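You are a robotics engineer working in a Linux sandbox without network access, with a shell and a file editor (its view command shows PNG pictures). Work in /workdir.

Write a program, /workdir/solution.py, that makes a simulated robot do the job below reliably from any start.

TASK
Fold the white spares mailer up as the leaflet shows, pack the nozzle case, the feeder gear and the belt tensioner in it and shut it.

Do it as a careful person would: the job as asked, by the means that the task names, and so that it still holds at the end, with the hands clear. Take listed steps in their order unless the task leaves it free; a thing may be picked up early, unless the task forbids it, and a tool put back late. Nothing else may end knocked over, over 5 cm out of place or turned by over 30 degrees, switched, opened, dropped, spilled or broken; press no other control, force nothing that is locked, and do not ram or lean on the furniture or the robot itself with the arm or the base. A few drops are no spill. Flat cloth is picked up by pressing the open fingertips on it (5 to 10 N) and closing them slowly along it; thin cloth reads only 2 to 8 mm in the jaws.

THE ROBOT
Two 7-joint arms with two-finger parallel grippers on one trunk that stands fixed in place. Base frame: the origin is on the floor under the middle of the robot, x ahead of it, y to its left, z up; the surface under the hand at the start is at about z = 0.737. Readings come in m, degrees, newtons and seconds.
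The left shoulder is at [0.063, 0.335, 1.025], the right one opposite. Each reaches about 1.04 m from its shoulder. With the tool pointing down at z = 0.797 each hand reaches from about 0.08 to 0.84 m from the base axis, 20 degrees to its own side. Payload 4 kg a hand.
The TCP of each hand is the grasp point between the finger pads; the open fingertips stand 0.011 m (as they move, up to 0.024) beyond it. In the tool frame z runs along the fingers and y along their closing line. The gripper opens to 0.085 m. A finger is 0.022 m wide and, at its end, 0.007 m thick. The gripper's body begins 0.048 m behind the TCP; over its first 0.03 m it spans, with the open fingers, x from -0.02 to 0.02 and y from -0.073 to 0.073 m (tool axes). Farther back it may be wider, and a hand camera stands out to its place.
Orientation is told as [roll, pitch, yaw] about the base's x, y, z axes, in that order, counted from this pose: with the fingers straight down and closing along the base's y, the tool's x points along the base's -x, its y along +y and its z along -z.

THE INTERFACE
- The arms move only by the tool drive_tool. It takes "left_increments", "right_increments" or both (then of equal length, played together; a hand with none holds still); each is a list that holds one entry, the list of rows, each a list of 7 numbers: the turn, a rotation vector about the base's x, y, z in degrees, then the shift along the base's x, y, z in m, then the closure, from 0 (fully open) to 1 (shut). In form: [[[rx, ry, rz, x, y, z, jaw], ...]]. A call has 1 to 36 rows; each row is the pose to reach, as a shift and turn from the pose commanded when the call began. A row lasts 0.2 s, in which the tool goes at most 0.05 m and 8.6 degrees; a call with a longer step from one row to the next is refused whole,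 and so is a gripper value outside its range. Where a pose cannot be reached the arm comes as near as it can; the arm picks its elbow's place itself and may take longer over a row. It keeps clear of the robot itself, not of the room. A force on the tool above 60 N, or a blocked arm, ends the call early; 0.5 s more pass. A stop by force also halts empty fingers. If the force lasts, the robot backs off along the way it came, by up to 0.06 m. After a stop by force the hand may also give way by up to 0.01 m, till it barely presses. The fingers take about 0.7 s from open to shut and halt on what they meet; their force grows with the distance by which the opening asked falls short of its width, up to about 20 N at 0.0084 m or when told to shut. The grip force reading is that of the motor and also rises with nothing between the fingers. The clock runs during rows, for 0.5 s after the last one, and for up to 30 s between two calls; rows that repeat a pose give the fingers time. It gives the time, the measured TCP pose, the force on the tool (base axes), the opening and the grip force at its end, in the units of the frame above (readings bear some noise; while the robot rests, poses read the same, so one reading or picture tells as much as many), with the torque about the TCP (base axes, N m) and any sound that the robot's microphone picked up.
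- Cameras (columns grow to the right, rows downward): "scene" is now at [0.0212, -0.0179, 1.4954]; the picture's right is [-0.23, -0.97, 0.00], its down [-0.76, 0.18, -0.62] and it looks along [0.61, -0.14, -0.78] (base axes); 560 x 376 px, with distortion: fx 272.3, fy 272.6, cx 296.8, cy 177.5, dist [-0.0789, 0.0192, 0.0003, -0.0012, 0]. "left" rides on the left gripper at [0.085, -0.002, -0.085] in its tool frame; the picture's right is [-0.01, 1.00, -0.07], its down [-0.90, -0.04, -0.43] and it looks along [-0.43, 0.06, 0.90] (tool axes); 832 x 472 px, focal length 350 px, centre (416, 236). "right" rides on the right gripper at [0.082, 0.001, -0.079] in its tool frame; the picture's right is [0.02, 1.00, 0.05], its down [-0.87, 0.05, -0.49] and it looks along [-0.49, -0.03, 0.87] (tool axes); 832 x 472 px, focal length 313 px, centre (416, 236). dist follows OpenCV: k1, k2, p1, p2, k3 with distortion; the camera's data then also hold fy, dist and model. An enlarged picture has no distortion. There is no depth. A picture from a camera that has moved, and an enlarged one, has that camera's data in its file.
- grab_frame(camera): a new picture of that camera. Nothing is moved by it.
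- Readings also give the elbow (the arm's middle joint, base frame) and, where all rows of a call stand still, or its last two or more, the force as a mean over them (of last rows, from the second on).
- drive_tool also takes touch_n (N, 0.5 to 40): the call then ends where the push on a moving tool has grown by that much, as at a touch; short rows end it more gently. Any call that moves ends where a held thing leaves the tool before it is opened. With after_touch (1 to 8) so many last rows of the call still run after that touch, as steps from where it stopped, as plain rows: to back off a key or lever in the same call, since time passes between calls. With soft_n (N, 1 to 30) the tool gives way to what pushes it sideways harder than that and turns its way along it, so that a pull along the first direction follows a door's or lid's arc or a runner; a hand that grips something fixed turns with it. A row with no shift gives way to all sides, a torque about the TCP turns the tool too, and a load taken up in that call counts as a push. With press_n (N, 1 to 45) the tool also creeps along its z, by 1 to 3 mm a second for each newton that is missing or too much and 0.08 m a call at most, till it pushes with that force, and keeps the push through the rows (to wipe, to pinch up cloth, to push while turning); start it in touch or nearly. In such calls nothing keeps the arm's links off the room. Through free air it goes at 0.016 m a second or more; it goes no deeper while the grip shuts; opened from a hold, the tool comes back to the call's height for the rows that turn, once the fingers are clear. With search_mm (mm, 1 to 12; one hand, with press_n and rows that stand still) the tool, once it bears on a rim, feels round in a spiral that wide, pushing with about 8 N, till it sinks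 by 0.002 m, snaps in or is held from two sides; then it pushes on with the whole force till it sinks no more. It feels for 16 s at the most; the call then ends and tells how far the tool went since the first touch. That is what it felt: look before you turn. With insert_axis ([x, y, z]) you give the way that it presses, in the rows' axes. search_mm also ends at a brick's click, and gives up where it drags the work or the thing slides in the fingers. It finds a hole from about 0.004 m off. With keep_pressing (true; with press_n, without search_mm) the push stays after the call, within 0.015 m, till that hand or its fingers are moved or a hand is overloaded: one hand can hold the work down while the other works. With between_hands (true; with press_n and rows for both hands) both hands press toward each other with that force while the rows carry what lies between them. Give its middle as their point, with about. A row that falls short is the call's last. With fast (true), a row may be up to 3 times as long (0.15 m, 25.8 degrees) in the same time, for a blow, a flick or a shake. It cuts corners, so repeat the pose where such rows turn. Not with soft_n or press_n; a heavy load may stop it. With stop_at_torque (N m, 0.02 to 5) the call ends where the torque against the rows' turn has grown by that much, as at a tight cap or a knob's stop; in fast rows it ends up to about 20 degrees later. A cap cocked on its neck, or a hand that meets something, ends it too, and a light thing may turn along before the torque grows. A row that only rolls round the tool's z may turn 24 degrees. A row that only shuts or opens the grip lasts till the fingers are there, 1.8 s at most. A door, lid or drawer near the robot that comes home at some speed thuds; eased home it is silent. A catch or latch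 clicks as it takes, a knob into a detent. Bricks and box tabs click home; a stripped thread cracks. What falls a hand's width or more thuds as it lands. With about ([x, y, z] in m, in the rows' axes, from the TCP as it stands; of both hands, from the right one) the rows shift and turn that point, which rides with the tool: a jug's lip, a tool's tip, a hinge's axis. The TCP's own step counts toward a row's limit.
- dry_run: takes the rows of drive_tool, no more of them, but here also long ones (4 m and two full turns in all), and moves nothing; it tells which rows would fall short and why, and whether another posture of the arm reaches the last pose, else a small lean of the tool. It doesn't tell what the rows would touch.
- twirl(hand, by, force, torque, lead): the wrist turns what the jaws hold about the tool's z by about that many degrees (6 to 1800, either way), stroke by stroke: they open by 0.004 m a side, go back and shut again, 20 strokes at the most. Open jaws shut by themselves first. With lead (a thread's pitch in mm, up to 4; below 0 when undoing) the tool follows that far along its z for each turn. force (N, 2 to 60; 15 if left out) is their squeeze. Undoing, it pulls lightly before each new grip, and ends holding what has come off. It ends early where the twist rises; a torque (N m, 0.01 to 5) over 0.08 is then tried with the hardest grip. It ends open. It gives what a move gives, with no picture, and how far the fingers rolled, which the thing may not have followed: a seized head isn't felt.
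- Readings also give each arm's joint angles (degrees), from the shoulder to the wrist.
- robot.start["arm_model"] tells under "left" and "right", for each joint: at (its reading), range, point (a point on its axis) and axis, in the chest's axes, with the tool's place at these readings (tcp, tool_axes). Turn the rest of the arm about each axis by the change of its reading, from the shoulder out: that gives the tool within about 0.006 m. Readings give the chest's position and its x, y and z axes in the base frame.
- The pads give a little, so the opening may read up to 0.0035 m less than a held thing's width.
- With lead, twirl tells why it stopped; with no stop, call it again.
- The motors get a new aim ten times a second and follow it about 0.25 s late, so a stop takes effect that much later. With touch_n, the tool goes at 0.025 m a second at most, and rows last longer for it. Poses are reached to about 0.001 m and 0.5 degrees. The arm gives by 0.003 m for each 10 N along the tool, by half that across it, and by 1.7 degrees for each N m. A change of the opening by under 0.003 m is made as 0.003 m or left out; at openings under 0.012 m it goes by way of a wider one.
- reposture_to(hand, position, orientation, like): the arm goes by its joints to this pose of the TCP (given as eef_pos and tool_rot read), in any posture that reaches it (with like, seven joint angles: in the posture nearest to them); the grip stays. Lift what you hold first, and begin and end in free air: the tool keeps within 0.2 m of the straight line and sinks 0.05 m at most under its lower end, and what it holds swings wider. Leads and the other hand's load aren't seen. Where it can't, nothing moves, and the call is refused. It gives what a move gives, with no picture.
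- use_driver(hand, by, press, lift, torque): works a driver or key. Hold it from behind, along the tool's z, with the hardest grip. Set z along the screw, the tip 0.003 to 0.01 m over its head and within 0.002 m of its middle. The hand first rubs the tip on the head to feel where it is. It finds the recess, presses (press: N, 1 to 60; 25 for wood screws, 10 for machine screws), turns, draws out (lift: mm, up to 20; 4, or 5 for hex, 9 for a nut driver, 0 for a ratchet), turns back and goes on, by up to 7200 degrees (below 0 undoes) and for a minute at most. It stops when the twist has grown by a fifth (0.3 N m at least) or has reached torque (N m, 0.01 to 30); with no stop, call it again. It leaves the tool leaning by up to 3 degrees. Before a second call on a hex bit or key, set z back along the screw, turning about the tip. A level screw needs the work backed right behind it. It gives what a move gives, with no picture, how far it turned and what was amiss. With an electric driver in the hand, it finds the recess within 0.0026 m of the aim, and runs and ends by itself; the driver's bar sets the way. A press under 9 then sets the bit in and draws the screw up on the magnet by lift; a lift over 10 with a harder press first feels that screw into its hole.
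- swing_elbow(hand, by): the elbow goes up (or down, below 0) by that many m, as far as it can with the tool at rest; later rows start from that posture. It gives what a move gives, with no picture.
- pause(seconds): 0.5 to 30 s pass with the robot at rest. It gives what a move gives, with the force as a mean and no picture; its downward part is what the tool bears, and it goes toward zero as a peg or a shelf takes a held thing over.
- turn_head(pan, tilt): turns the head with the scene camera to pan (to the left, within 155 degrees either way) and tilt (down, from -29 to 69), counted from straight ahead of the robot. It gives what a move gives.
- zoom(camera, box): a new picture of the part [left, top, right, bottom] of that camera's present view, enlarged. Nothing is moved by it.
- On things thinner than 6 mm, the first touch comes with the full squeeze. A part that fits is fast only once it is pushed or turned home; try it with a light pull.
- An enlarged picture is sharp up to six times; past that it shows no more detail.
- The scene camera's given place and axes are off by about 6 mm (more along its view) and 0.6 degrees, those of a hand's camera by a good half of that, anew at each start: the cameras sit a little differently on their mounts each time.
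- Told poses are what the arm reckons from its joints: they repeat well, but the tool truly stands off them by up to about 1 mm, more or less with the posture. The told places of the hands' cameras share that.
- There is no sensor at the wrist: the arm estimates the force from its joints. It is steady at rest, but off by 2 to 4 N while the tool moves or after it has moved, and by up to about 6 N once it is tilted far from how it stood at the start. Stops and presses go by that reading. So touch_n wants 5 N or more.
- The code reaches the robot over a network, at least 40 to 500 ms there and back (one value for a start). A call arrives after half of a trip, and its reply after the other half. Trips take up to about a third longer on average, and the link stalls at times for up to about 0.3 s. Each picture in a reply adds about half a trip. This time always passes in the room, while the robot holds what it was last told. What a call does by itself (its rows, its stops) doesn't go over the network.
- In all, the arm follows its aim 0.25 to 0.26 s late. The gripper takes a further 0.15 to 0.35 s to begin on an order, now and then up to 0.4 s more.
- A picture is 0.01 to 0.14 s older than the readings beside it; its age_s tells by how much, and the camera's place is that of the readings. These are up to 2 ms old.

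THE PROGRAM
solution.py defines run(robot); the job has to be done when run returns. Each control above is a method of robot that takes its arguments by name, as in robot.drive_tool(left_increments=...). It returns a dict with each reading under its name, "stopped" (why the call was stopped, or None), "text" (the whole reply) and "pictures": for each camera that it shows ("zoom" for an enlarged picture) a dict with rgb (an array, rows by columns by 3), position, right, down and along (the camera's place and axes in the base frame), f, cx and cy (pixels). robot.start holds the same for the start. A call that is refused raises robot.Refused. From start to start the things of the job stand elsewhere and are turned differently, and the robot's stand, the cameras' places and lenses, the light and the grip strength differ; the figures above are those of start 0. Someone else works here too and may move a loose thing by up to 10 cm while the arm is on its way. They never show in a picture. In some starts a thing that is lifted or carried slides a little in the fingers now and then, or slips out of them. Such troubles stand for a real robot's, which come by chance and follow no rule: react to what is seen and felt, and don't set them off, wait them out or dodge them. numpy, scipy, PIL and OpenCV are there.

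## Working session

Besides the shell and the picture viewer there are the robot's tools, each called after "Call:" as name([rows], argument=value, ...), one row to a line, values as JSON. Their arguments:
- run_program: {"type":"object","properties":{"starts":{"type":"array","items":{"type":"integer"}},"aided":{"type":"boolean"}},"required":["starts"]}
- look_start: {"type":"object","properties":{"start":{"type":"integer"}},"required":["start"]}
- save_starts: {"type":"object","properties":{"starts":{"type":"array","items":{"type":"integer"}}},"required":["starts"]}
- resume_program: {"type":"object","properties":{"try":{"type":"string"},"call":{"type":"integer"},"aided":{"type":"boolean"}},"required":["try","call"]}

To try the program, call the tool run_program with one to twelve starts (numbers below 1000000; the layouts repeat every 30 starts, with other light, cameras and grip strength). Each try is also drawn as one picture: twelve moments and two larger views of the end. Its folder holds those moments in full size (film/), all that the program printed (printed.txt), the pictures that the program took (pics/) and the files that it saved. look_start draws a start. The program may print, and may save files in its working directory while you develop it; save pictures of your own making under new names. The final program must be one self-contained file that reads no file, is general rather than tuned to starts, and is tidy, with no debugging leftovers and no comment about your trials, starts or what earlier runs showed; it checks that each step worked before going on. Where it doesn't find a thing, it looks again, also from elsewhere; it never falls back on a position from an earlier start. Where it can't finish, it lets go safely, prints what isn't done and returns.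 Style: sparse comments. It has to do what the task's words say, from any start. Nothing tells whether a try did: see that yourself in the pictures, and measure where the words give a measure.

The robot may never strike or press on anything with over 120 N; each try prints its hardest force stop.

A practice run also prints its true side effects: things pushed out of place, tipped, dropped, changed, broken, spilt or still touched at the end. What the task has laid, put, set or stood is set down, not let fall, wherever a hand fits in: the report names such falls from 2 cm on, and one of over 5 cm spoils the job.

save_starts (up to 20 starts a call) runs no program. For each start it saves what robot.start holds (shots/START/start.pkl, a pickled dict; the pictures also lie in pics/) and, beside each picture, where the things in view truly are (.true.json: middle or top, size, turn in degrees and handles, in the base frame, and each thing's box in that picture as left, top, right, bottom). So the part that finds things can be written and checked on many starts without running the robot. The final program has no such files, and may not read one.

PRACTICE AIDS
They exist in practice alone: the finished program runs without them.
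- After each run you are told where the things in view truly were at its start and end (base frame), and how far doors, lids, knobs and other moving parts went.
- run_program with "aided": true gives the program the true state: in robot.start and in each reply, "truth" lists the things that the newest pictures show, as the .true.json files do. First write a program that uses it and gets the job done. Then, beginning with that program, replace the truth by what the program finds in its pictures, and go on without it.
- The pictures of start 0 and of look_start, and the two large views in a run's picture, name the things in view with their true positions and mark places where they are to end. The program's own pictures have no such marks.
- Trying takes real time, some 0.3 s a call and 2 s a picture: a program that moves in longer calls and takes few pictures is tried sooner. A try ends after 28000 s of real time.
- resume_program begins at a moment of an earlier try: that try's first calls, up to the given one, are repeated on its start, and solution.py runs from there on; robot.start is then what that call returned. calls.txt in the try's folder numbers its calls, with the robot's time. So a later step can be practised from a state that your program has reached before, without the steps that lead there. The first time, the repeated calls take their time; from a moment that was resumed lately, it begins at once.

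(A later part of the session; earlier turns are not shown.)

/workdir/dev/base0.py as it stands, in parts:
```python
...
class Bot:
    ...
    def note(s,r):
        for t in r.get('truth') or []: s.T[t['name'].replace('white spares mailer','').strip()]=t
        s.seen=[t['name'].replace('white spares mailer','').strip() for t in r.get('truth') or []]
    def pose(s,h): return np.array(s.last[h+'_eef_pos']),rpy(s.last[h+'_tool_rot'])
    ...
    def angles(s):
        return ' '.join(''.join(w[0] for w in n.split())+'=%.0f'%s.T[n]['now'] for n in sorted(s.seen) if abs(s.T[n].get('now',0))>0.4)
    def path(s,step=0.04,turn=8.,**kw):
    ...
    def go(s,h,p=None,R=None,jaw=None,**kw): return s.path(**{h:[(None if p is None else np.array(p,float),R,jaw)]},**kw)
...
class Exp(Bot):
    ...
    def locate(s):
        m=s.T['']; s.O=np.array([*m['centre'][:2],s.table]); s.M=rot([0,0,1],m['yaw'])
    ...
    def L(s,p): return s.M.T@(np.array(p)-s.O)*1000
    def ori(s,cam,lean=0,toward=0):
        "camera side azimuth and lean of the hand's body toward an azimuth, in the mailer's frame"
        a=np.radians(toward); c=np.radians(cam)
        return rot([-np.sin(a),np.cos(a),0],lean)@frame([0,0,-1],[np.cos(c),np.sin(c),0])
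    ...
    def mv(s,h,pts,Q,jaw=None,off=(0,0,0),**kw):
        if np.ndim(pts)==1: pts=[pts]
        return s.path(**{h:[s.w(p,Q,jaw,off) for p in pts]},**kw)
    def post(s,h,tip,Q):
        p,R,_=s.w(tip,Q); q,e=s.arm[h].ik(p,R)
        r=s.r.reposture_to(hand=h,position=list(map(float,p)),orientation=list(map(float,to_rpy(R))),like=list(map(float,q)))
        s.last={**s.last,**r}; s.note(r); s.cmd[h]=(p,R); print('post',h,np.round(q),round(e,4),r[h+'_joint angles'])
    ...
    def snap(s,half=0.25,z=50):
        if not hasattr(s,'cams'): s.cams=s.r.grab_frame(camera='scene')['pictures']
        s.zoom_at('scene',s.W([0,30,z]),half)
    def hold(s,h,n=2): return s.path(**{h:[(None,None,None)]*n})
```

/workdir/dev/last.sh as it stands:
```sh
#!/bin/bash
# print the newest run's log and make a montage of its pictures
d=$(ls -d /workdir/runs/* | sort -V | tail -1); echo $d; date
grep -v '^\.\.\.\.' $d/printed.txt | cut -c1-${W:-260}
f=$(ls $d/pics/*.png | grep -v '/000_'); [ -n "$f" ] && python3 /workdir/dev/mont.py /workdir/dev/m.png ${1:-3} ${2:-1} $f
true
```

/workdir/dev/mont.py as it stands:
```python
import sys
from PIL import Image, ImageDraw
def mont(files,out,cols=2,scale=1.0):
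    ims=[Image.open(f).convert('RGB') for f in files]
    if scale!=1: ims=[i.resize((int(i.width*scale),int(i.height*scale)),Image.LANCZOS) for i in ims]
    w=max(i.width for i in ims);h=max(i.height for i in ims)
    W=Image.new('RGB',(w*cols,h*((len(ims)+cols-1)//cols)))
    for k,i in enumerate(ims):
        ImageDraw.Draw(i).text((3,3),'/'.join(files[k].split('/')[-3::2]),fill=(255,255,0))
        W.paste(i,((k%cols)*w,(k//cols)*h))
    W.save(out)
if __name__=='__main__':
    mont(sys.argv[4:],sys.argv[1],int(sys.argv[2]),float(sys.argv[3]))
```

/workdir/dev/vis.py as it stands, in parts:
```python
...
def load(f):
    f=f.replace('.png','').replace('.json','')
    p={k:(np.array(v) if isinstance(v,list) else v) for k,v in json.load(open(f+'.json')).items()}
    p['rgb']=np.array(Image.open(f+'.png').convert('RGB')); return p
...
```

View /workdir/dev/m.png

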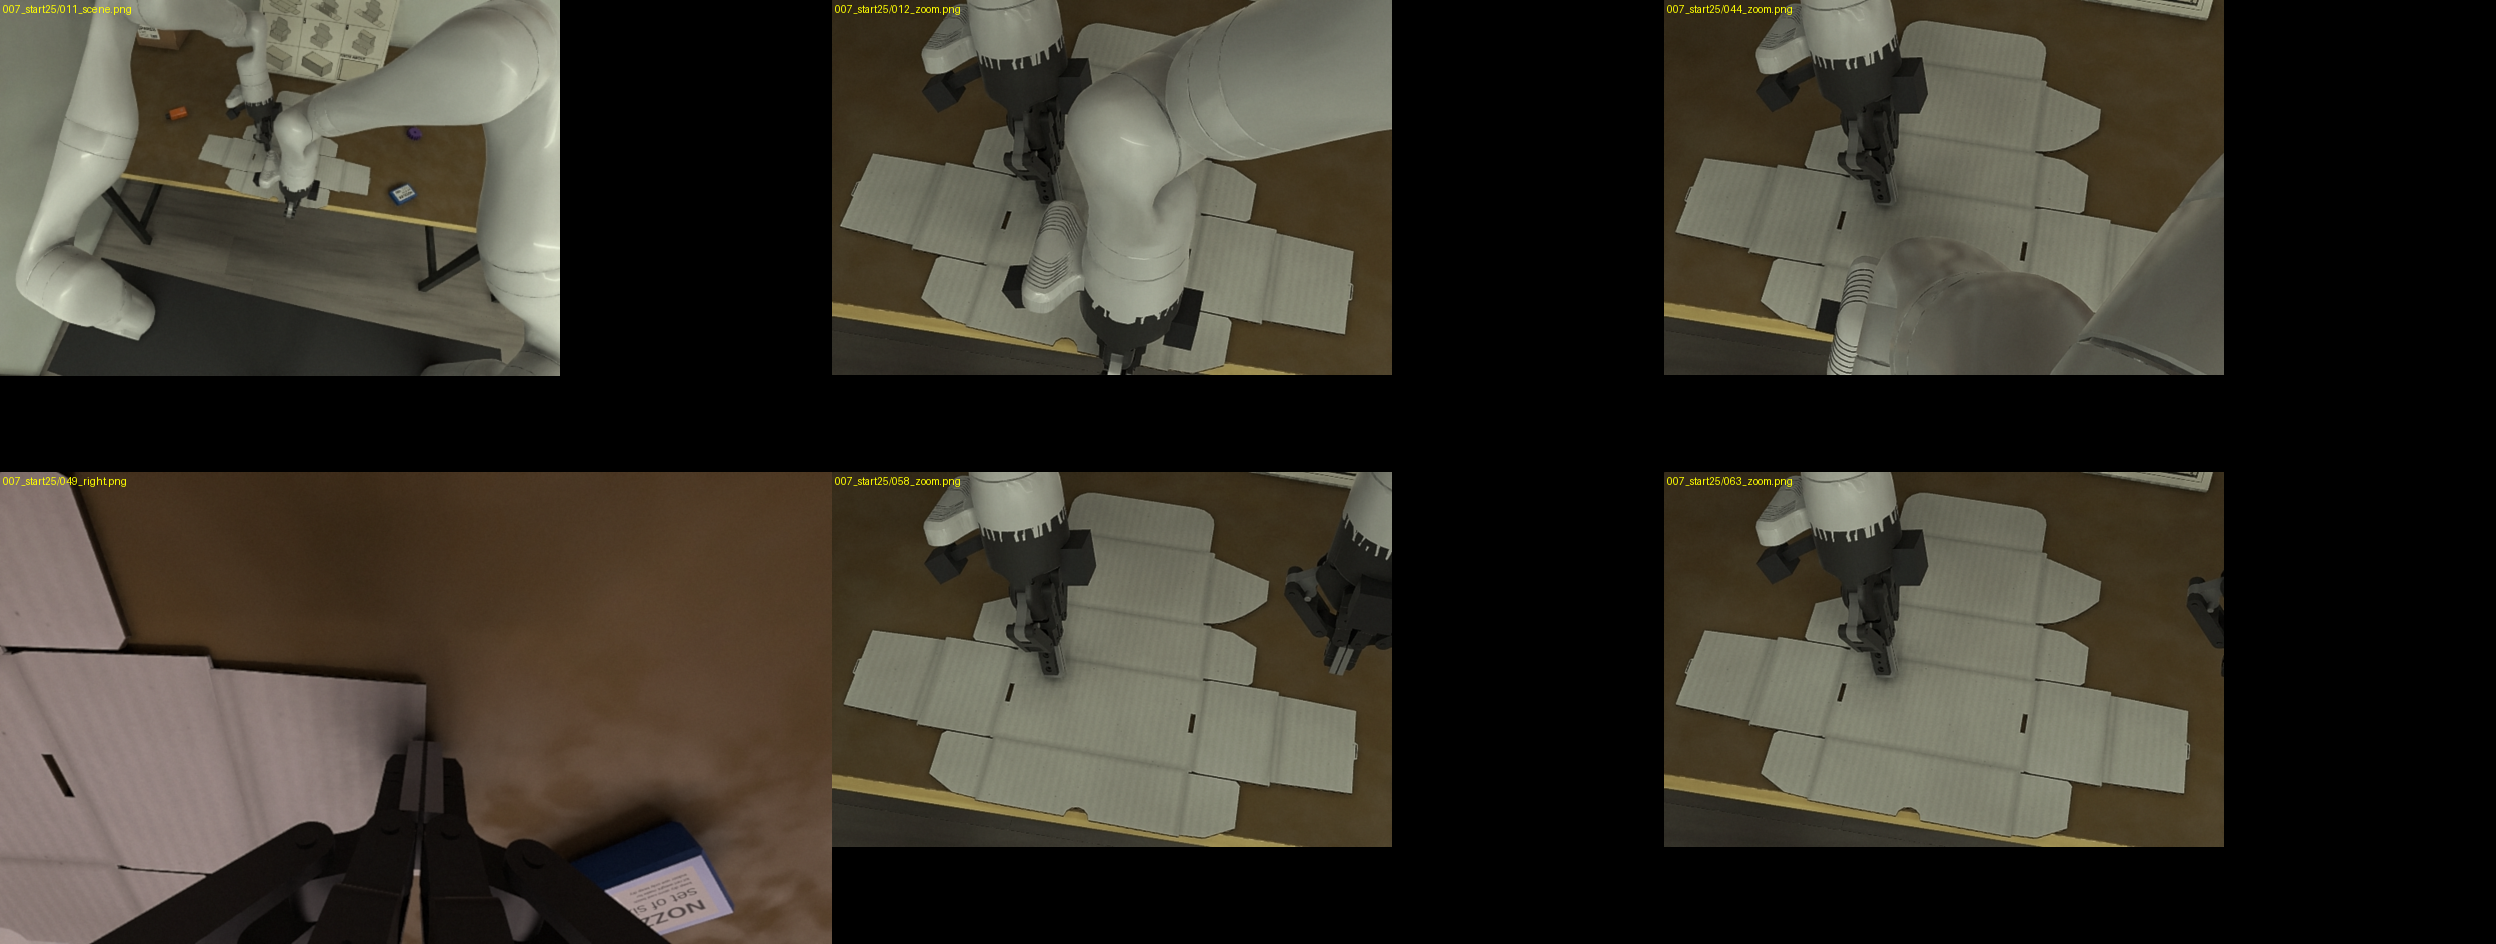

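```bash
cd /workdir && cat > dev/e5.py <<'E'
def run(robot):
    b=Exp(robot,0.7463)
    QL=b.ori(180,10,180); QR=b.ori(45,0,-90)
    b.post('left',[-30,0,100],QL); b.post('right',[262,60,100],QR)
    b.mv('left',[-30,0,6],QL,off=(0,0,-13))
    b.path(left=[(None,None,None)]*4,press_n=25,keep_pressing=True); b.say('hold','left')
    b.note(robot.grab_frame(camera='right'))
    for cam,lean,jaw in [(90,8,0),(90,15,0),(90,30,0),(90,45,0),(90,60,0),(0,0,1),(0,-5,1),(0,5,1),(90,10,1),(90,20,1)]:
        b.locate()
        Q=b.ori(cam,lean,0); print('cam',cam,'lean',lean,'jaw',jaw,b.last['left_contact_force'])
        s=np.sign(Q[0,1])
        off=(0,s*42.5,-13) if jaw==0 else (0,-s*6,0) if cam==90 else (-10.5,0,0)
        def at(): p,R=b.pose('right'); return b.L(p+R@(np.array(off)+[0,0,24])/1000)
        def say(t): print('  ',t,np.round(at(),1),np.round(b.M.T@b.last['right_contact_force'],1),np.round(b.L(b.T['']['centre'])),b.angles())
        b.mv('right',[[245,28,40],[245,28,10]],Q,jaw,off)
        b.mv('right',[245,28,-10],Q,jaw,off,touch_n=6,step=0.002); say('table'); z=at()[2]-0.5
        b.mv('right',[231,28,z],Q,jaw,off,step=0.001); say('edge'); x=231
        b.mv('right',[[x,28,z+2],[x,28,z+6],[x-.5,28,z+10]],Q,jaw,off,step=0.002); say('up')
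        b.mv('right',[256,28,z+10],Q,jaw,off); say('off')
    print('.'*1500)
E
cat dev/base0.py dev/e5.py > solution.py
```

```text
(no output)
```

Call:
run_program(starts=[25], aided=true)

```text
start 25: the program ran to its end; ended at 155 s after 55 calls; force stops 0; side effects: spares is still touched; picture: runs/008_start25/film.png
truly, at the start (base frame, m): white spares mailer middle [0.526, 0.091, 0.748], turned -91.0 degrees; nozzle case middle [0.496, -0.236, 0.755], turned 129.0 degrees; white spares mailer inside top [0.53, 0.091, 0.749], turned -91.0 degrees; feeder gear middle [0.718, -0.269, 0.754], turned 144.0 degrees; belt tensioner middle [0.628, 0.45, 0.755], turned 125.0 degrees; white spares mailer right inner wall middle [0.522, -0.112, 0.748], turned to -0.0 degrees (shut 90.0, open 0.0); white spares mailer right wall top middle [0.522, -0.075, 0.748], turned to -0.0 degrees (shut 90.0, open 0.0); white spares mailer left wall top middle [0.53, 0.257, 0.748], turned to -0.0 degrees (shut 90.0, open 0.0); white spares mailer left outer wall middle [0.529, 0.219, 0.748], turned to -0.0 degrees (shut 90.0, open 0.0); white spares mailer left inner wall middle [0.53, 0.294, 0.748], turned to -0.0 degrees (shut 90.0, open 0.0); white spares mailer right outer wall middle [0.523, -0.037, 0.748], turned to -0.0 degrees (shut 90.0, open 0.0); white spares mailer left front ear middle [0.444, 0.205, 0.748], turned to -0.0 degrees (shut 90.0, open 0.0); white spares mailer left back ear middle [0.613, 0.202, 0.748], turned to 0.0 degrees (shut 90.0, open 0.0); white spares mailer right front ear middle [0.439, -0.02, 0.748], turned to -0.0 degrees (shut 90.0, open 0.0); white spares mailer right back ear middle [0.608, -0.024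, 0.748], turned to 0.0 degrees (shut 90.0, open 0.0); white spares mailer front wall middle [0.44, 0.093, 0.748], turned to -0.0 degrees (shut 90.0, open 0.0)
truly, at the end (base frame, m): white spares mailer middle [0.527, 0.09, 0.748], turned -91.0 degrees; nozzle case middle [0.526, -0.319, 0.755], turned 129.0 degrees; white spares mailer inside top [0.531, 0.09, 0.749], turned -91.0 degrees; feeder gear middle [0.718, -0.269, 0.754], turned 144.0 degrees; belt tensioner middle [0.628, 0.45, 0.755], turned 125.0 degrees; white spares mailer right inner wall middle [0.522, -0.113, 0.75], turned to 0.9 degrees (shut 90.0, open 0.0); white spares mailer back wall middle [0.613, 0.088, 0.748], turned to 0.0 degrees (shut 90.0, open 0.0); white spares mailer front wall middle [0.441, 0.092, 0.748], turned to 0.0 degrees (shut 90.0, open 0.0); white spares mailer left outer wall middle [0.53, 0.218, 0.748], turned to 0.0 degrees (shut 90.0, open 0.0); white spares mailer right wall top middle [0.523, -0.076, 0.748], turned to 0.8 degrees (shut 90.0, open 0.0); white spares mailer left back ear middle [0.614, 0.2, 0.748], turned to 0.0 degrees (shut 90.0, open 0.0); white spares mailer left front ear middle [0.445, 0.204, 0.748], turned to 0.0 degrees (shut 90.0, open 0.0); white spares mailer left wall top middle [0.531, 0.256, 0.748], turned to -0.0 degrees (shut 90.0, open 0.0); white spares mailer right outer wall middle [0.524, -0.038, 0.748], turned to 0.3 degrees (shut 90.0, open 0.0); white spares mailer right back ear middle [0.609, -0.025, 0.748], turned to -0.0 degrees (shut 90.0, open 0.0); white spares mailer right front ear middle [0.44, -0.021, 0.748], turned to 0.0 degrees (shut 90.0, open 0.0)
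truly, parts that move: white spares mailer right inner wall turns from 90 (shut) to 0 (open) degrees: -0 at the start, -0 to 3.2 on the way, 0.9 at the end; white spares mailer right wall top turns from 90 (shut) to 0 (open) degrees: -0 at the start, -0 to 3.4 on the way, 0.8 at the end; white spares mailer left wall top turns from 90 (shut) to 0 (open) degrees: -0 at the start, -0 to -0 on the way, -0 at the end; white spares mailer left outer wall turns from 90 (shut) to 0 (open) degrees: -0 at the start, -0 to -0 on the way, 0 at the end; white spares mailer left inner wall turns from 90 (shut) to 0 (open) degrees: -0 at the start, -0 to -0 on the way, -0 at the end; white spares mailer right outer wall turns from 90 (shut) to 0 (open) degrees: -0 at the start, -0 to 2.2 on the way, 0.3 at the end; white spares mailer left front ear turns from 90 (shut) to 0 (open) degrees: -0 at the start, -0 to -0 on the way, 0 at the end; white spares mailer left back ear turns from 90 (shut) to 0 (open) degrees: 0 at the start, 0 to 0 on the way, 0 at the end
 off [256.2  28.8   9.1] [-0.6  1.6 -1.6] [0. 0. 2.] riw=1 rwt=1
cam 0 lean 5 jaw 1 [-4.5, 4.9, 23.4]
   table [245.1  28.1   1.7] [-0.2  1.6 -0.9] [0. 0. 2.] riw=1 rwt=1
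   edge [235.9  28.3   1.3] [5.8 0.3 1.8] [0. 0. 2.] riw=1 rwt=1
   up [235.1  28.5  10.5] [ 5.9  1.8 -1.2] [0. 0. 2.] riw=3 row=2 rwt=3
   off [256.2  28.3  10.8] [ 0.7  0.5 -1. ] [0. 0. 2.] riw=1 rwt=1
cam 90 lean 10 jaw 1 [-4.4, 4.6, 23.4]
   table [244.8  28.3   2. ] [ 2.4  1.3 -2.3] [0. 0. 2.] riw=1 rwt=1
   edge [235.   28.8   1.6] [6.4 1.1 1.3] [0. 0. 2.] riw=1 rwt=1
   up [234.4  28.8   9.6] [ 5.8  2.5 -0.9] [0. 0. 2.] riw=2 row=2 rwt=2
   off [257.   29.3  11.1] [-1.2  1.3 -1.5] [0. 0. 2.] riw=1 rwt=1
cam 90 lean 20 jaw 1 [-4.4, 4.7, 23.3]
   table [246.   29.    3.6] [ 1.7  1.2 -1.5] [0. 0. 2.] riw=1 rwt=1
   edge [234.6  28.5   3.3] [7.3 1.2 1.8] [0. 0. 2.] riw=1 rwt=1
   up [233.8  28.5  12.1] [ 6.1  1.9 -0.7] [0. 0. 2.] riw=3 row=2 rwt=3
   off [255.9  27.9  12.7] [ 1.2  0.  -0.3] [0. 0. 2.] riw=1 rwt=1
............................................................................................................................................................................................................................................................................................................................................................................................................................................................................................................................................................................................................................................................................................................................................................................................................................................................................................................................................................................................................................................................................................................................................................................................................................................................................................................................................................................................................................................................................................................................................................
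```

```bash
cd /workdir && dev/last.sh
```

```text
/workdir/runs/008_start25
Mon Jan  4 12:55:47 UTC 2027
post left [ 19.  35.   1.  93. -14.  50. -98.] 0.0 [18.8, 35.4, 1.8, 92.6, -14.3, 50.2, -97.1]
post right [ 18.  41.   3.  80.  -2.  59. -61.] 0.0 [18.5, 41.0, 3.3, 80.1, -2.8, 59.1, -60.4]
hold t=28 l [-27.    1.6  -9.2] F [-6.2 -7.4 24.1] | 0,0,2 y-91 t0 
cam 90 lean 8 jaw 0 [-7.3, 6.3, 24.1]
   table [245.6  27.1   0.5] [1.3 0.7 1.2] [0. 0. 2.] 
   edge [235.   28.5   0.5] [ 8.6 -0.4  4.1] [0. 0. 2.] 
   up [234.3  28.4   8.3] [6.4 1.7 0.2] [0. 0. 2.] riw=3 rwt=3
   off [254.9  29.3   9.3] [ 0.1  0.2 -0.2] [0. 0. 2.] riw=1 rwt=1
cam 90 lean 15 jaw 0 [-6.7, 5.9, 24.0]
   table [244.2  29.8   0.9] [ 1.7 -0.3 -0.2] [0. 0. 2.] riw=1 rwt=1
   edge [234.8  28.5   1.1] [6.9 1.4 1.3] [0. 0. 2.] riw=1 rwt=1
   up [234.2  28.5   8.7] [ 6.1  3.8 -0.3] [0. 0. 2.] riw=2 row=2 rwt=2
   off [255.5  27.7   9.6] [ 0.5  0.3 -0.8] [0. 0. 2.] riw=1 rwt=1
cam 90 lean 30 jaw 0 [-6.3, 5.8, 23.7]
   table [247.4  27.6   0.5] [ 1.7  0.6 -0.3] [1. 0. 2.] riw=1 rwt=1
   edge [235.4  28.2   1.6] [ 8.3 -1.6  6.6] [1. 0. 2.] riw=1 rwt=1
   up [234.5  28.2   7.3] [ 6.7  1.1 -2.3] [1. 0. 2.] riw=2 row=1 rwt=2
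   off [254.2  27.2   8.9] [ 0.9  0.5 -1. ] [1. 0. 2.] riw=1 row=0 rwt=1
cam 90 lean 45 jaw 0 [-5.9, 5.6, 23.9]
   table [244.6  27.6   2.2] [1.8 0.7 0.9] [0. 0. 2.] riw=1 row=0 rwt=1
   edge [234.7  28.5   2.3] [ 9.  -0.9  4.2] [0. 0. 2.] riw=1 rwt=1
   up [233.6  28.4   9.7] [ 7.7  1.1 -2. ] [-0.  1.  2.] riw=2 row=2 rwt=2
   off [254.2  28.   10.1] [ 1.6 -0.1 -1.3] [-0.  1.  2.] riw=1 rwt=1
cam 90 lean 60 jaw 0 [-4.8, 5.5, 23.6]
   table [244.4  27.9   5.4] [ 3.2 -0.   1.7] [0. 0. 2.] riw=1 rwt=1
   edge [233.4  28.4   4.7] [9.  0.4 2.4] [0. 0. 2.] riw=1 rwt=1
   up [232.2  28.5  12.4] [ 8.5  0.2 -1.1] [0. 0. 2.] riw=3 rwt=3
   off [254.2  28.1  14.1] [ 2.4  1.8 -1.1] [0. 0. 2.] riw=1 rwt=1
cam 0 lean 0 jaw 1 [-4.7, 5.6, 23.4]
   table [243.6  28.3  -0.3] [ 0.4  1.  -1.6] [0. 0. 2.] riw=1 rwt=1
   edge [235.5  28.1  -0.4] [7.4 0.1 2.3] [0. 0. 2.] riw=1 rwt=1
   up [235.2  27.9   8.6] [ 5.8  0.5 -0.5] [0. 0. 2.] riw=2 row=2 rwt=3
   off [255.6  28.    9.3] [-0.5  0.6 -1. ] [0. 0. 2.] riw=1 rwt=1
cam 0 lean -5 jaw 1 [-4.8, 5.4, 23.9]
   table [245.3  27.3  -0. ] [-1.1  0.7 -2.2] [0. 0. 2.] riw=1 rwt=1
   edge [236.1  28.7   0. ] [ 5.7 -0.6  2.5] [0. 0. 2.] riw=1 rwt=1
   up [235.7  28.6   7.7] [6.3 0.1 0.8] [0. 0. 2.] riw=3 row=1 rwt=3
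   off [256.2  28.8   9.1] [-0.6  1.6 -1.6] [0. 0. 2.] riw=1 rwt=1
cam 0 lean 5 jaw 1 [-4.5, 4.9, 23.4]
   table [245.1  28.1   1.7] [-0.2  1.6 -0.9] [0. 0. 2.] riw=1 rwt=1
   edge [235.9  28.3   1.3] [5.8 0.3 1.8] [0. 0. 2.] riw=1 rwt=1
   up [235.1  28.5  10.5] [ 5.9  1.8 -1.2] [0. 0. 2.] riw=3 row=2 rwt=3
   off [256.2  28.3  10.8] [ 0.7  0.5 -1. ] [0. 0. 2.] riw=1 rwt=1
cam 90 lean 10 jaw 1 [-4.4, 4.6, 23.4]
   table [244.8  28.3   2. ] [ 2.4  1.3 -2.3] [0. 0. 2.] riw=1 rwt=1
   edge [235.   28.8   1.6] [6.4 1.1 1.3] [0. 0. 2.] riw=1 rwt=1
   up [234.4  28.8   9.6] [ 5.8  2.5 -0.9] [0. 0. 2.] riw=2 row=2 rwt=2
   off [257.   29.3  11.1] [-1.2  1.3 -1.5] [0. 0. 2.] riw=1 rwt=1
cam 90 lean 20 jaw 1 [-4.4, 4.7, 23.3]
   table [246.   29.    3.6] [ 1.7  1.2 -1.5] [0. 0. 2.] riw=1 rwt=1
   edge [234.6  28.5   3.3] [7.3 1.2 1.8] [0. 0. 2.] riw=1 rwt=1
   up [233.8  28.5  12.1] [ 6.1  1.9 -0.7] [0. 0. 2.] riw=3 row=2 rwt=3
   off [255.9  27.9  12.7] [ 1.2  0.  -0.3] [0. 0. 2.] riw=1 rwt=1
```

```bash
cd /workdir
cat >> dev/base0.py <<'E'
def lift(b,h,hinge,out,r,angles,cam,lean=15,tag=''):
    "raise an edge r from the hinge point with the open jaw's pad"
    o=np.array([np.cos(np.radians(out)),np.sin(np.radians(out)),0]); up=np.array([0,0,1.]); H=np.array([*hinge,0.])
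    Q=b.ori(cam,lean,out); off=(0,np.sign(Q[:,1]@o)*42.5,-13)
    b.mv(h,[H+o*(r+8)+up*60,H+o*(r+8)+up*6],Q,0,off)
    b.mv(h,[H+o*(r+8)+up*.5,H+o*(r-3.4)+up*.5],Q,0,off,step=0.002); b.say(tag+' edge',h)
    a0=0
    for a in angles:
        b.mv(h,[H+up*.5+(r-3.4)*(o*np.cos(t)+up*np.sin(t)) for t in np.radians(np.linspace(a0,a,int(np.radians(a-a0)*r/4)+2)[1:])],Q,0,off); b.say(tag+' arc %d'%a,h); a0=a
    return Q,off
E
cat > dev/e6.py <<'E'
def run(robot):
    b=Exp(robot,0.7415)
    QL=b.ori(180,20,180); QR=b.ori(135,0,-90)
    b.post('left',[-60,0,100],QL); b.post('right',[150,-100,100],QR)
    b.mv('left',[-60,0,8],QL,off=(0,0,-13))
    b.path(left=[(None,None,None)]*4,press_n=25,keep_pressing=True); b.say('hold','left')
    Q,off=lift(b,'right',(93,28),0,141.4,[5,10,20,30,45],90)
    b.note(robot.grab_frame(camera='right')); b.say('','right')
    b.mv('right',[300,28,110],Q,0,off,step=0.015); b.say(' free','right'); b.go('right',jaw=1); b.hold('right',15); b.say(' 3s','right')
    Q=b.ori(90,50,0)
    for a in (60,75,90,105,120,135):
        t=np.radians(a)
        b.mv('right',([[260,0,20]] if a==60 else [])+[[175,0,20],[93+58*np.cos(t)+5*np.sin(t),0,58*np.sin(t)-5*np.cos(t)]],Q,step=0.015); b.say('to %d'%a,'right')
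        if a==90: b.snap(); b.say('','right')
        b.mv('right',[175,0,20],Q,step=0.015); b.say(' free','right')
    b.hold('right',30); b.say(' 6s','right')
    b.snap(); r=robot.pause(seconds=30); b.note(r); b.say('36s','right')
    print('.'*1500)
E
python3 -c "
import json
print([t for t in json.load(open('shots/21/pics/000_scene.true.json'))['things']][0])"
cat dev/base0.py dev/e6.py | sed 's/0.7415/0.7463/' > solution.py
```

```text
{'name': 'white spares mailer', 'centre': [0.596, -0.07, 0.743], 'size': [0.186, 0.103, 0.003], 'yaw': -84.0, 'tilt': 0, 'foot_top_z': [0.742, 0.745], 'box': [220, 156, 290, 201]}
```

Call:
run_program(starts=[25], aided=true)

```text
start 25: the program ran to its end; ended at 126 s after 32 calls; force stops 0; side effects: spares is still touched; picture: runs/009_start25/film.png
truly, at the start (base frame, m): white spares mailer middle [0.526, 0.091, 0.748], turned -91.0 degrees; nozzle case middle [0.496, -0.236, 0.755], turned 129.0 degrees; white spares mailer inside top [0.53, 0.091, 0.749], turned -91.0 degrees; feeder gear middle [0.718, -0.269, 0.754], turned 144.0 degrees; belt tensioner middle [0.628, 0.45, 0.755], turned 125.0 degrees; white spares mailer right inner wall middle [0.522, -0.112, 0.748], turned to -0.0 degrees (shut 90.0, open 0.0); white spares mailer right wall top middle [0.522, -0.075, 0.748], turned to -0.0 degrees (shut 90.0, open 0.0); white spares mailer left wall top middle [0.53, 0.257, 0.748], turned to -0.0 degrees (shut 90.0, open 0.0); white spares mailer left outer wall middle [0.529, 0.219, 0.748], turned to -0.0 degrees (shut 90.0, open 0.0); white spares mailer left inner wall middle [0.53, 0.294, 0.748], turned to -0.0 degrees (shut 90.0, open 0.0); white spares mailer right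 outer wall middle [0.523, -0.037, 0.748], turned to -0.0 degrees (shut 90.0, open 0.0); white spares mailer left front ear middle [0.444, 0.205, 0.748], turned to -0.0 degrees (shut 90.0, open 0.0); white spares mailer left back ear middle [0.613, 0.202, 0.748], turned to 0.0 degrees (shut 90.0, open 0.0); white spares mailer right front ear middle [0.439, -0.02, 0.748], turned to -0.0 degrees (shut 90.0, open 0.0); white spares mailer right back ear middle [0.608, -0.024, 0.748], turned to 0.0 degrees (shut 90.0, open 0.0); white spares mailer front wall middle [0.44, 0.093, 0.748], turned to -0.0 degrees (shut 90.0, open 0.0)
truly, at the end (base frame, m): white spares mailer middle [0.527, 0.088, 0.748], turned -91.0 degrees; nozzle case middle [0.496, -0.236, 0.755], turned 129.0 degrees; white spares mailer inside top [0.531, 0.088, 0.749], turned -91.0 degrees; feeder gear middle [0.718, -0.269, 0.754], turned 144.0 degrees; belt tensioner middle [0.628, 0.45, 0.755], turned 125.0 degrees; white spares mailer right inner wall middle [0.522, -0.114, 0.75], turned to 0.5 degrees (shut 90.0, open 0.0); white spares mailer right wall top middle [0.523, -0.077, 0.749], turned to 0.2 degrees (shut 90.0, open 0.0); white spares mailer left outer wall middle [0.53, 0.216, 0.748], turned to 0.0 degrees (shut 90.0, open 0.0); white spares mailer right outer wall middle [0.524, -0.039, 0.748], turned to 0.7 degrees (shut 90.0, open 0.0); white spares mailer left back ear middle [0.614, 0.199, 0.748], turned to 0.0 degrees (shut 90.0, open 0.0); white spares mailer left front ear middle [0.445, 0.203, 0.748], turned to 0.0 degrees (shut 90.0, open 0.0); white spares mailer left wall top middle [0.531, 0.254, 0.748], turned to -0.0 degrees (shut 90.0, open 0.0); white spares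 mailer back wall middle [0.613, 0.086, 0.748], turned to 0.0 degrees (shut 90.0, open 0.0); white spares mailer front wall middle [0.441, 0.09, 0.748], turned to 0.0 degrees (shut 90.0, open 0.0); white spares mailer right front ear middle [0.44, -0.022, 0.748], turned to -0.0 degrees (shut 90.0, open 0.0); white spares mailer right back ear middle [0.609, -0.026, 0.748], turned to 0.0 degrees (shut 90.0, open 0.0)
truly, parts that move: white spares mailer right inner wall turns from 90 (shut) to 0 (open) degrees: -0 at the start, -0 to 10.4 on the way, 0.5 at the end; white spares mailer right wall top turns from 90 (shut) to 0 (open) degrees: -0 at the start, -0 to 10.9 on the way, 0.2 at the end; white spares mailer left wall top turns from 90 (shut) to 0 (open) degrees: -0 at the start, -0 to -0 on the way, -0 at the end; white spares mailer left outer wall turns from 90 (shut) to 0 (open) degrees: -0 at the start, -0 to -0 on the way, 0 at the end; white spares mailer left inner wall turns from 90 (shut) to 0 (open) degrees: -0 at the start, -0 to -0 on the way, -0 at the end; white spares mailer right outer wall turns from 90 (shut) to 0 (open) degrees: -0 at the start, -0 to 8.8 on the way, 0.7 at the end; white spares mailer left front ear turns from 90 (shut) to 0 (open) degrees: -0 at the start, -0 to -0 on the way, 0 at the end; white spares mailer left back ear turns from 90 (shut) to 0 (open) degrees: 0 at the start, 0 to 0 on the way, 0 at the end
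113.2  -0.8  55.1] F [ 3.   1.4 -1.4] | 1,1,2 y-91 t0 riw=0 row=1
 free t=60 r [175.4  -0.5  19.8] F [ 2.1 -0.8 -0.7] | 1,1,2 y-91 t0 riw=0 row=1
to 90 t=62 r [97.8 -0.6 58.2] F [ 2.1  0.6 -0.2] | 1,1,2 y-91 t0 riw=0 row=1
 t=62 r [97.8 -0.6 58.2] F [ 2.1  0.6 -0.2] | 1,1,2 y-91 t0 riw=0 row=1
 free t=66 r [175.4   0.   19.8] F [ 2.6  1.6 -0.8] | 1,1,2 y-91 t0 riw=0 row=1
to 105 t=70 r [83.6 -0.1 56.7] F [ 2.4  2.2 -1.1] | 2,1,2 y-91 t0 riw=0 row=1
 free t=73 r [174.3   0.4  19.9] F [ 1.8 -0.3 -0.2] | 2,1,2 y-91 t0 riw=0 row=1
to 120 t=76 r [68.1 -0.4 53. ] F [ 2.4  1.7 -0.9] | 2,1,2 y-91 t0 riw=0 row=1
 free t=79 r [174.4   0.1  19.7] F [ 0.9  0.9 -0.6] | 2,1,2 y-91 t0 riw=0 row=1
to 135 t=83 r [55.2 -0.  44.1] F [ 0.9  0.1 -1.8] | 2,1,2 y-91 t0 row=1
 free t=87 r [175.2   0.2  19.8] F [ 2.5  1.3 -0.3] | 2,1,2 y-91 t0 riw=0 row=1
 6s t=94 r [175.2   0.2  19.8] F [ 2.5  1.3 -0.2] | 2,1,2 y-91 t0 riw=0 row=1
36s t=94 r [175.2   0.2  19.8] F [ 2.5  1.3 -0.2] | 3,1,2 y-91 t0 riw=0 row=1
.........................................................................................................................................................................................................................................................................................................................................................................................................................................................................................................................................................................................................................................................................................................................................................................................................................................................................................................................................................................................................................................................................................................................................................................................................................................................................................................................................................................................................................................................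...................................................................................................
```

```bash
cd /workdir && dev/last.sh 2 0.8
```

```text
/workdir/runs/009_start25
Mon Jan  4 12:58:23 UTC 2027
post left [  6.  35.  -3.  97. -25.  48. -80.] 0.0 [6.2, 34.9, -2.2, 97.3, -25.3, 48.1, -79.7]
post right [ 36.  31.  -1. 100.   0.  49.   7.] 0.0 [36.2, 31.0, -0.7, 99.8, 0.6, 49.2, 6.5]
hold t=24 l [-54.8   1.1  -6.4] F [-9.9 -4.6 23.5] | 1,0,2 y-91 t0 
 edge t=29 r [190.5  27.6  -0.7] F [ 6.6  1.7 -0.7] | 1,0,2 y-91 t0 
 arc 5 t=31 r [189.6  27.7  10.6] F [ 5.8  0.4 -1.3] | 1,0,2 y-91 t0 riw=4 rwt=4
 arc 10 t=32 r [187.5  27.8  22.5] F [ 6.   0.2 -0.4] | 1,0,2 y-91 t0 riw=7 row=3 rwt=7
 arc 20 t=35 r [179.9  27.8  45.6] F [ 3.3  0.4 -0.6] | 1,0,2 y-91 t0 riw=10 row=9 rwt=11
 arc 30 t=37 r [168.4  27.8  68. ] F [ 1.7  0.4 -0.8] | 1,0,2 y-91 t0 riw=0 row=1
 arc 45 t=40 r [145.8  27.6  97.2] F [ 0.6  0.4 -1.6] | 1,0,2 y-91 t0 riw=0 row=1
 t=40 r [145.8  27.6  97.2] F [ 0.6  0.4 -1.6] | 1,0,2 y-91 t0 riw=0 row=1
 free t=44 r [255.8  27.5 108.6] F [ 0.6 -0.1 -0.8] | 1,0,2 y-91 t0 riw=0
 3s t=50 r [255.4  27.4 109.1] F [ 0.7  1.  -1.3] | 1,0,2 y-91 t0 riw=0
to 60 t=54 r [125.9   0.1  48. ] F [ 3.3 -0.2 -0.4] | 1,1,2 y-91 t0 riw=0 row=1
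 free t=56 r [175.3  -0.4  20.3] F [2.6 1.1 0. ] | 1,1,2 y-91 t0 riw=0 row=1
to 75 t=58 r [113.2  -0.8  55.1] F [ 3.   1.4 -1.4] | 1,1,2 y-91 t0 riw=0 row=1
 free t=60 r [175.4  -0.5  19.8] F [ 2.1 -0.8 -0.7] | 1,1,2 y-91 t0 riw=0 row=1
to 90 t=62 r [97.8 -0.6 58.2] F [ 2.1  0.6 -0.2] | 1,1,2 y-91 t0 riw=0 row=1
 t=62 r [97.8 -0.6 58.2] F [ 2.1  0.6 -0.2] | 1,1,2 y-91 t0 riw=0 row=1
 free t=66 r [175.4   0.   19.8] F [ 2.6  1.6 -0.8] | 1,1,2 y-91 t0 riw=0 row=1
to 105 t=70 r [83.6 -0.1 56.7] F [ 2.4  2.2 -1.1] | 2,1,2 y-91 t0 riw=0 row=1
 free t=73 r [174.3   0.4  19.9] F [ 1.8 -0.3 -0.2] | 2,1,2 y-91 t0 riw=0 row=1
to 120 t=76 r [68.1 -0.4 53. ] F [ 2.4  1.7 -0.9] | 2,1,2 y-91 t0 riw=0 row=1
 free t=79 r [174.4   0.1  19.7] F [ 0.9  0.9 -0.6] | 2,1,2 y-91 t0 riw=0 row=1
to 135 t=83 r [55.2 -0.  44.1] F [ 0.9  0.1 -1.8] | 2,1,2 y-91 t0 row=1
 free t=87 r [175.2   0.2  19.8] F [ 2.5  1.3 -0.3] | 2,1,2 y-91 t0 riw=0 row=1
 6s t=94 r [175.2   0.2  19.8] F [ 2.5  1.3 -0.2] | 2,1,2 y-91 t0 riw=0 row=1
36s t=94 r [175.2   0.2  19.8] F [ 2.5  1.3 -0.2] | 3,1,2 y-91 t0 riw=0 row=1
```

View /workdir/dev/m.png

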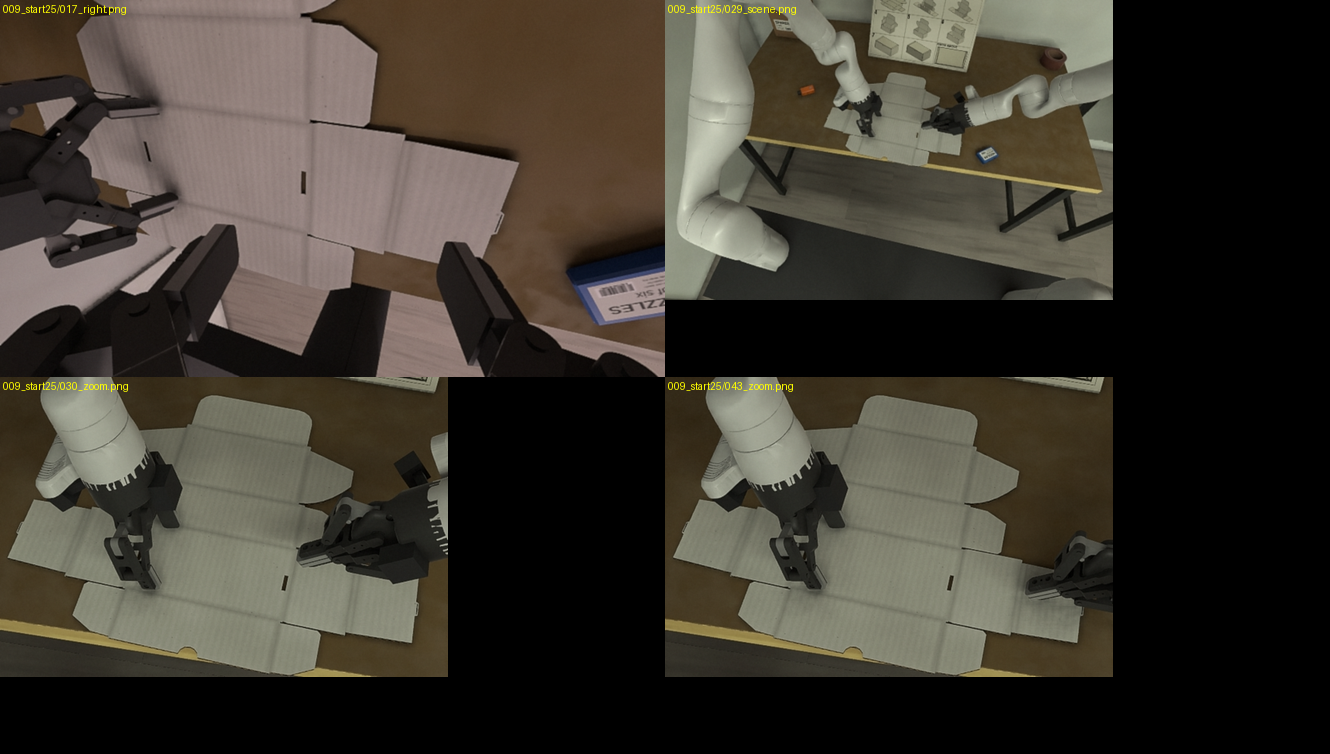

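```bash
cd /workdir && cat > dev/e7.py <<'E'
def run(robot):
    b=Exp(robot,0.7463)
    QL=b.ori(180,25,180); QR=b.ori(135,0,-90)
    b.post('left',[-60,0,100],QL); b.post('right',[150,-100,100],QR)
    b.mv('left',[[-60,0,12],[-60,0,0]],QL,0.3,off=(0,0,-7),step=0.01); b.hold('left'); b.say('hold','left')
    Q,off=lift(b,'right',(70,-51.5),-90,68,[10,20,30],180,25)
    b.note(robot.grab_frame(camera='right'))
    def P(a,r=60): t=np.radians(a); return [70,-51.5-r*np.cos(t)-1.5*np.sin(t),1.5+r*np.sin(t)-1.5*np.cos(t)]
    a0=30
    for a in (45,60,75,90,90,105,120,135,150):
        b.mv('right',[P(x,64 if x<50 else 60) for x in np.linspace(a0,a,9)[1:]],Q,0,off); b.say('to %d'%a,'right')
        if a<60: a0=a; continue
        a0=max(a-55,25)
        b.mv('right',[P(x,64 if x<50 else 60) for x in np.linspace(a,a0,9)[1:]],Q,0,off); b.say('  back %d'%a0,'right')
    b.hold('right',30); b.say(' 6s','right')
    r=robot.pause(seconds=30); b.note(r); b.say('36s','right')
    b.note(robot.grab_frame(camera='right'))
    print('.'*1500)
E
cat dev/base0.py dev/e7.py > solution.py
```

```text
(no output)
```

Call:
run_program(starts=[25], aided=true)

```text
start 25: the program ran to its end; ended at 120 s after 30 calls; force stops 0; side effects: spares is still touched; picture: runs/010_start25/film.png
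truly, at the start (base frame, m): white spares mailer middle [0.526, 0.091, 0.748], turned -91.0 degrees; nozzle case middle [0.496, -0.236, 0.755], turned 129.0 degrees; white spares mailer inside top [0.53, 0.091, 0.749], turned -91.0 degrees; feeder gear middle [0.718, -0.269, 0.754], turned 144.0 degrees; belt tensioner middle [0.628, 0.45, 0.755], turned 125.0 degrees; white spares mailer right inner wall middle [0.522, -0.112, 0.748], turned to -0.0 degrees (shut 90.0, open 0.0); white spares mailer right wall top middle [0.522, -0.075, 0.748], turned to -0.0 degrees (shut 90.0, open 0.0); white spares mailer left wall top middle [0.53, 0.257, 0.748], turned to -0.0 degrees (shut 90.0, open 0.0); white spares mailer left outer wall middle [0.529, 0.219, 0.748], turned to -0.0 degrees (shut 90.0, open 0.0); white spares mailer left inner wall middle [0.53, 0.294, 0.748], turned to -0.0 degrees (shut 90.0, open 0.0); white spares mailer right outer wall middle [0.523, -0.037, 0.748], turned to -0.0 degrees (shut 90.0, open 0.0); white spares mailer left front ear middle [0.444, 0.205, 0.748], turned to -0.0 degrees (shut 90.0, open 0.0); white spares mailer left back ear middle [0.613, 0.202, 0.748], turned to 0.0 degrees (shut 90.0, open 0.0); white spares mailer right front ear middle [0.439, -0.02, 0.748], turned to -0.0 degrees (shut 90.0, open 0.0); white spares mailer right back ear middle [0.608, -0.024, 0.748], turned to 0.0 degrees (shut 90.0, open 0.0); white spares mailer front wall middle [0.44, 0.093, 0.748], turned to -0.0 degrees (shut 90.0, open 0.0)
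truly, at the end (base frame, m): white spares mailer middle [0.528, 0.091, 0.748], turned -91.0 degrees; nozzle case middle [0.496, -0.236, 0.755], turned 129.0 degrees; white spares mailer inside top [0.532, 0.091, 0.749], turned -91.0 degrees; feeder gear middle [0.718, -0.269, 0.754], turned 144.0 degrees; belt tensioner middle [0.628, 0.45, 0.755], turned 125.0 degrees; white spares mailer left outer wall middle [0.529, 0.219, 0.748], turned to 0.0 degrees (shut 90.0, open 0.0); white spares mailer left back ear middle [0.614, 0.202, 0.748], turned to 0.0 degrees (shut 90.0, open 0.0); white spares mailer left front ear middle [0.445, 0.204, 0.748], turned to 0.0 degrees (shut 90.0, open 0.0); white spares mailer left wall top middle [0.53, 0.256, 0.748], turned to -0.0 degrees (shut 90.0, open 0.0); white spares mailer right outer wall middle [0.526, -0.037, 0.748], turned to -0.0 degrees (shut 90.0, open 0.0); white spares mailer back wall middle [0.614, 0.09, 0.748], turned to 0.0 degrees (shut 90.0, open 0.0); white spares mailer front wall middle [0.442, 0.092, 0.748], turned to 0.5 degrees (shut 90.0, open 0.0); white spares mailer right front ear middle [0.442, -0.021, 0.748], turned to 0.0 degrees (shut 90.0, open 0.0); white spares mailer right wall top middle [0.526, -0.075, 0.748], turned to 0.0 degrees (shut 90.0, open 0.0); white spares mailer left inner wall middle [0.53, 0.293, 0.748], turned to -0.0 degrees (shut 90.0, open 0.0); white spares mailer right back ear middle [0.611, -0.023, 0.748], turned to 0.0 degrees (shut 90.0, open 0.0)
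truly, parts that move: white spares mailer right inner wall turns from 90 (shut) to 0 (open) degrees: -0 at the start, -0 to -0 on the way, -0 at the end; white spares mailer right wall top turns from 90 (shut) to 0 (open) degrees: -0 at the start, -0 to -0 on the way, 0 at the end; white spares mailer left wall top turns from 90 (shut) to 0 (open) degrees: -0 at the start, -0 to -0 on the way, -0 at the end; white spares mailer left outer wall turns from 90 (shut) to 0 (open) degrees: -0 at the start, -0 to -0 on the way, 0 at the end; white spares mailer left inner wall turns from 90 (shut) to 0 (open) degrees: -0 at the start, -0 to -0 on the way, -0 at the end; white spares mailer right outer wall turns from 90 (shut) to 0 (open) degrees: -0 at the start, -0 to -0 on the way, -0 at the end; white spares mailer left front ear turns from 90 (shut) to 0 (open) degrees: -0 at the start, -0 to -0 on the way, 0 at the end; white spares mailer left back ear turns from 90 (shut) to 0 (open) degrees: 0 at the start, 0 to 0 on the way, 0 at the end
70.  -8.4 68.2] F [ 0.6  0.8 -1.4] | 0,1,2 y-91 t0 fw=0
  back 35 t=55 r [ 70.1 -61.4  43.9] F [ 0.4 -0.2 -1.9] | 0,1,2 y-91 t0 fw=0
to 90 t=57 r [69.5 -9.3 67.6] F [-0.1  0.1 -1.2] | 0,1,2 y-91 t0 fw=0
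  back 35 t=60 r [ 70.5 -61.4  43.1] F [0.4 0.3 0.4] | 0,1,2 y-91 t0 fw=0
to 105 t=62 r [70.5  7.1 66.1] F [0.2 0.6 0. ] | 0,1,2 y-91 t0 fw=0
  back 50 t=65 r [ 69.9 -47.8  52.7] F [-0.3  0.7 -1.6] | 0,2,2 y-91 t0 fw=0
to 120 t=68 r [69.9 21.2 60.1] F [ 1.8  0.2 -0.6] | 0,2,2 y-91 t0 fw=0
  back 65 t=70 r [ 69.6 -34.   62.2] F [-0.2  1.6 -0.6] | 0,2,2 y-91 t0 fw=0
to 135 t=73 r [70.  33.8 50.7] F [ 0.7  0.7 -0.1] | 0,2,2 y-91 t0 fw=0
  back 80 t=76 r [ 69.9 -19.9  66.9] F [ 0.1  1.6 -0.7] | 0,2,2 y-91 t0 fw=0
to 150 t=78 r [70.2 43.7 38.4] F [-0.   0.8 -0.3] | 0,2,2 y-91 t0 fw=0
  back 95 t=81 r [70.3 -3.8 68.1] F [ 1.2  1.4 -1.3] | 0,2,2 y-91 t0 fw=0
 6s t=88 r [70.2 -3.8 67.7] F [ 1.1  1.5 -1.3] | 0,2,2 y-91 t0 fw=0
36s t=88 r [70.2 -3.8 67.7] F [ 1.1  1.5 -1.3] | 0,2,2 y-91 t0 fw=0
............................................................................................................................................................................................................................................................................................................................................................................................................................................................................................................................................................................................................................................................................................................................................................................................................................................................................................................................................................................................................................................................................................................................................................................................................................................................................................................................................................................................................................................................................................................................................................
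```

```bash
cd /workdir && dev/last.sh 2 0.8
```

```text
/workdir/runs/010_start25
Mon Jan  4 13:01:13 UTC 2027
post left [  1.  36.  -5.  98. -30.  48. -73.] 0.0 [1.4, 35.7, -4.7, 98.4, -30.4, 48.1, -73.1]
post right [ 36.  31.  -1. 100.   0.  49.   7.] 0.0 [36.6, 31.0, -0.3, 99.7, 0.5, 49.3, 6.7]
hold t=25 l [-57.7   1.1   1.9] F [-1.8 -1.8 16.1] | 0,0,2 y-91 t0 
 edge t=31 r [ 70.3 -74.2   6.5] F [ 1.6 -3.5  0.1] | 0,1,2 y-91 t0 
 arc 10 t=33 r [ 70.1 -70.8  18.1] F [ 1.3 -0.4 -0.2] | 0,1,2 y-91 t0 fw=1
 arc 20 t=34 r [ 69.9 -67.8  28.7] F [ 0.8  0.9 -1.5] | 0,1,2 y-91 t0 fw=1
 arc 30 t=36 r [ 70.1 -63.3  39.1] F [ 0.8  0.4 -1.2] | 0,1,2 y-91 t0 fw=0
to 45 t=39 r [ 69.6 -53.6  52.4] F [-0.8  0.8 -2.4] | 0,1,2 y-91 t0 fw=0
to 60 t=42 r [ 69.8 -39.   58.6] F [ 1.   0.2 -1.1] | 0,1,2 y-91 t0 fw=0
  back 25 t=44 r [ 69.5 -66.8  33.2] F [ 0.8  0.  -0.8] | 0,1,2 y-91 t0 fw=0
to 75 t=47 r [ 70.6 -24.2  65.3] F [ 0.4  0.2 -1.7] | 0,1,2 y-91 t0 fw=0
  back 25 t=49 r [ 69.6 -66.5  33.7] F [-1.1  0.2  0.1] | 0,1,2 y-91 t0 fw=0
to 90 t=52 r [70.  -8.4 68.2] F [ 0.6  0.8 -1.4] | 0,1,2 y-91 t0 fw=0
  back 35 t=55 r [ 70.1 -61.4  43.9] F [ 0.4 -0.2 -1.9] | 0,1,2 y-91 t0 fw=0
to 90 t=57 r [69.5 -9.3 67.6] F [-0.1  0.1 -1.2] | 0,1,2 y-91 t0 fw=0
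  back 35 t=60 r [ 70.5 -61.4  43.1] F [0.4 0.3 0.4] | 0,1,2 y-91 t0 fw=0
to 105 t=62 r [70.5  7.1 66.1] F [0.2 0.6 0. ] | 0,1,2 y-91 t0 fw=0
  back 50 t=65 r [ 69.9 -47.8  52.7] F [-0.3  0.7 -1.6] | 0,2,2 y-91 t0 fw=0
to 120 t=68 r [69.9 21.2 60.1] F [ 1.8  0.2 -0.6] | 0,2,2 y-91 t0 fw=0
  back 65 t=70 r [ 69.6 -34.   62.2] F [-0.2  1.6 -0.6] | 0,2,2 y-91 t0 fw=0
to 135 t=73 r [70.  33.8 50.7] F [ 0.7  0.7 -0.1] | 0,2,2 y-91 t0 fw=0
  back 80 t=76 r [ 69.9 -19.9  66.9] F [ 0.1  1.6 -0.7] | 0,2,2 y-91 t0 fw=0
to 150 t=78 r [70.2 43.7 38.4] F [-0.   0.8 -0.3] | 0,2,2 y-91 t0 fw=0
  back 95 t=81 r [70.3 -3.8 68.1] F [ 1.2  1.4 -1.3] | 0,2,2 y-91 t0 fw=0
 6s t=88 r [70.2 -3.8 67.7] F [ 1.1  1.5 -1.3] | 0,2,2 y-91 t0 fw=0
36s t=88 r [70.2 -3.8 67.7] F [ 1.1  1.5 -1.3] | 0,2,2 y-91 t0 fw=0
```

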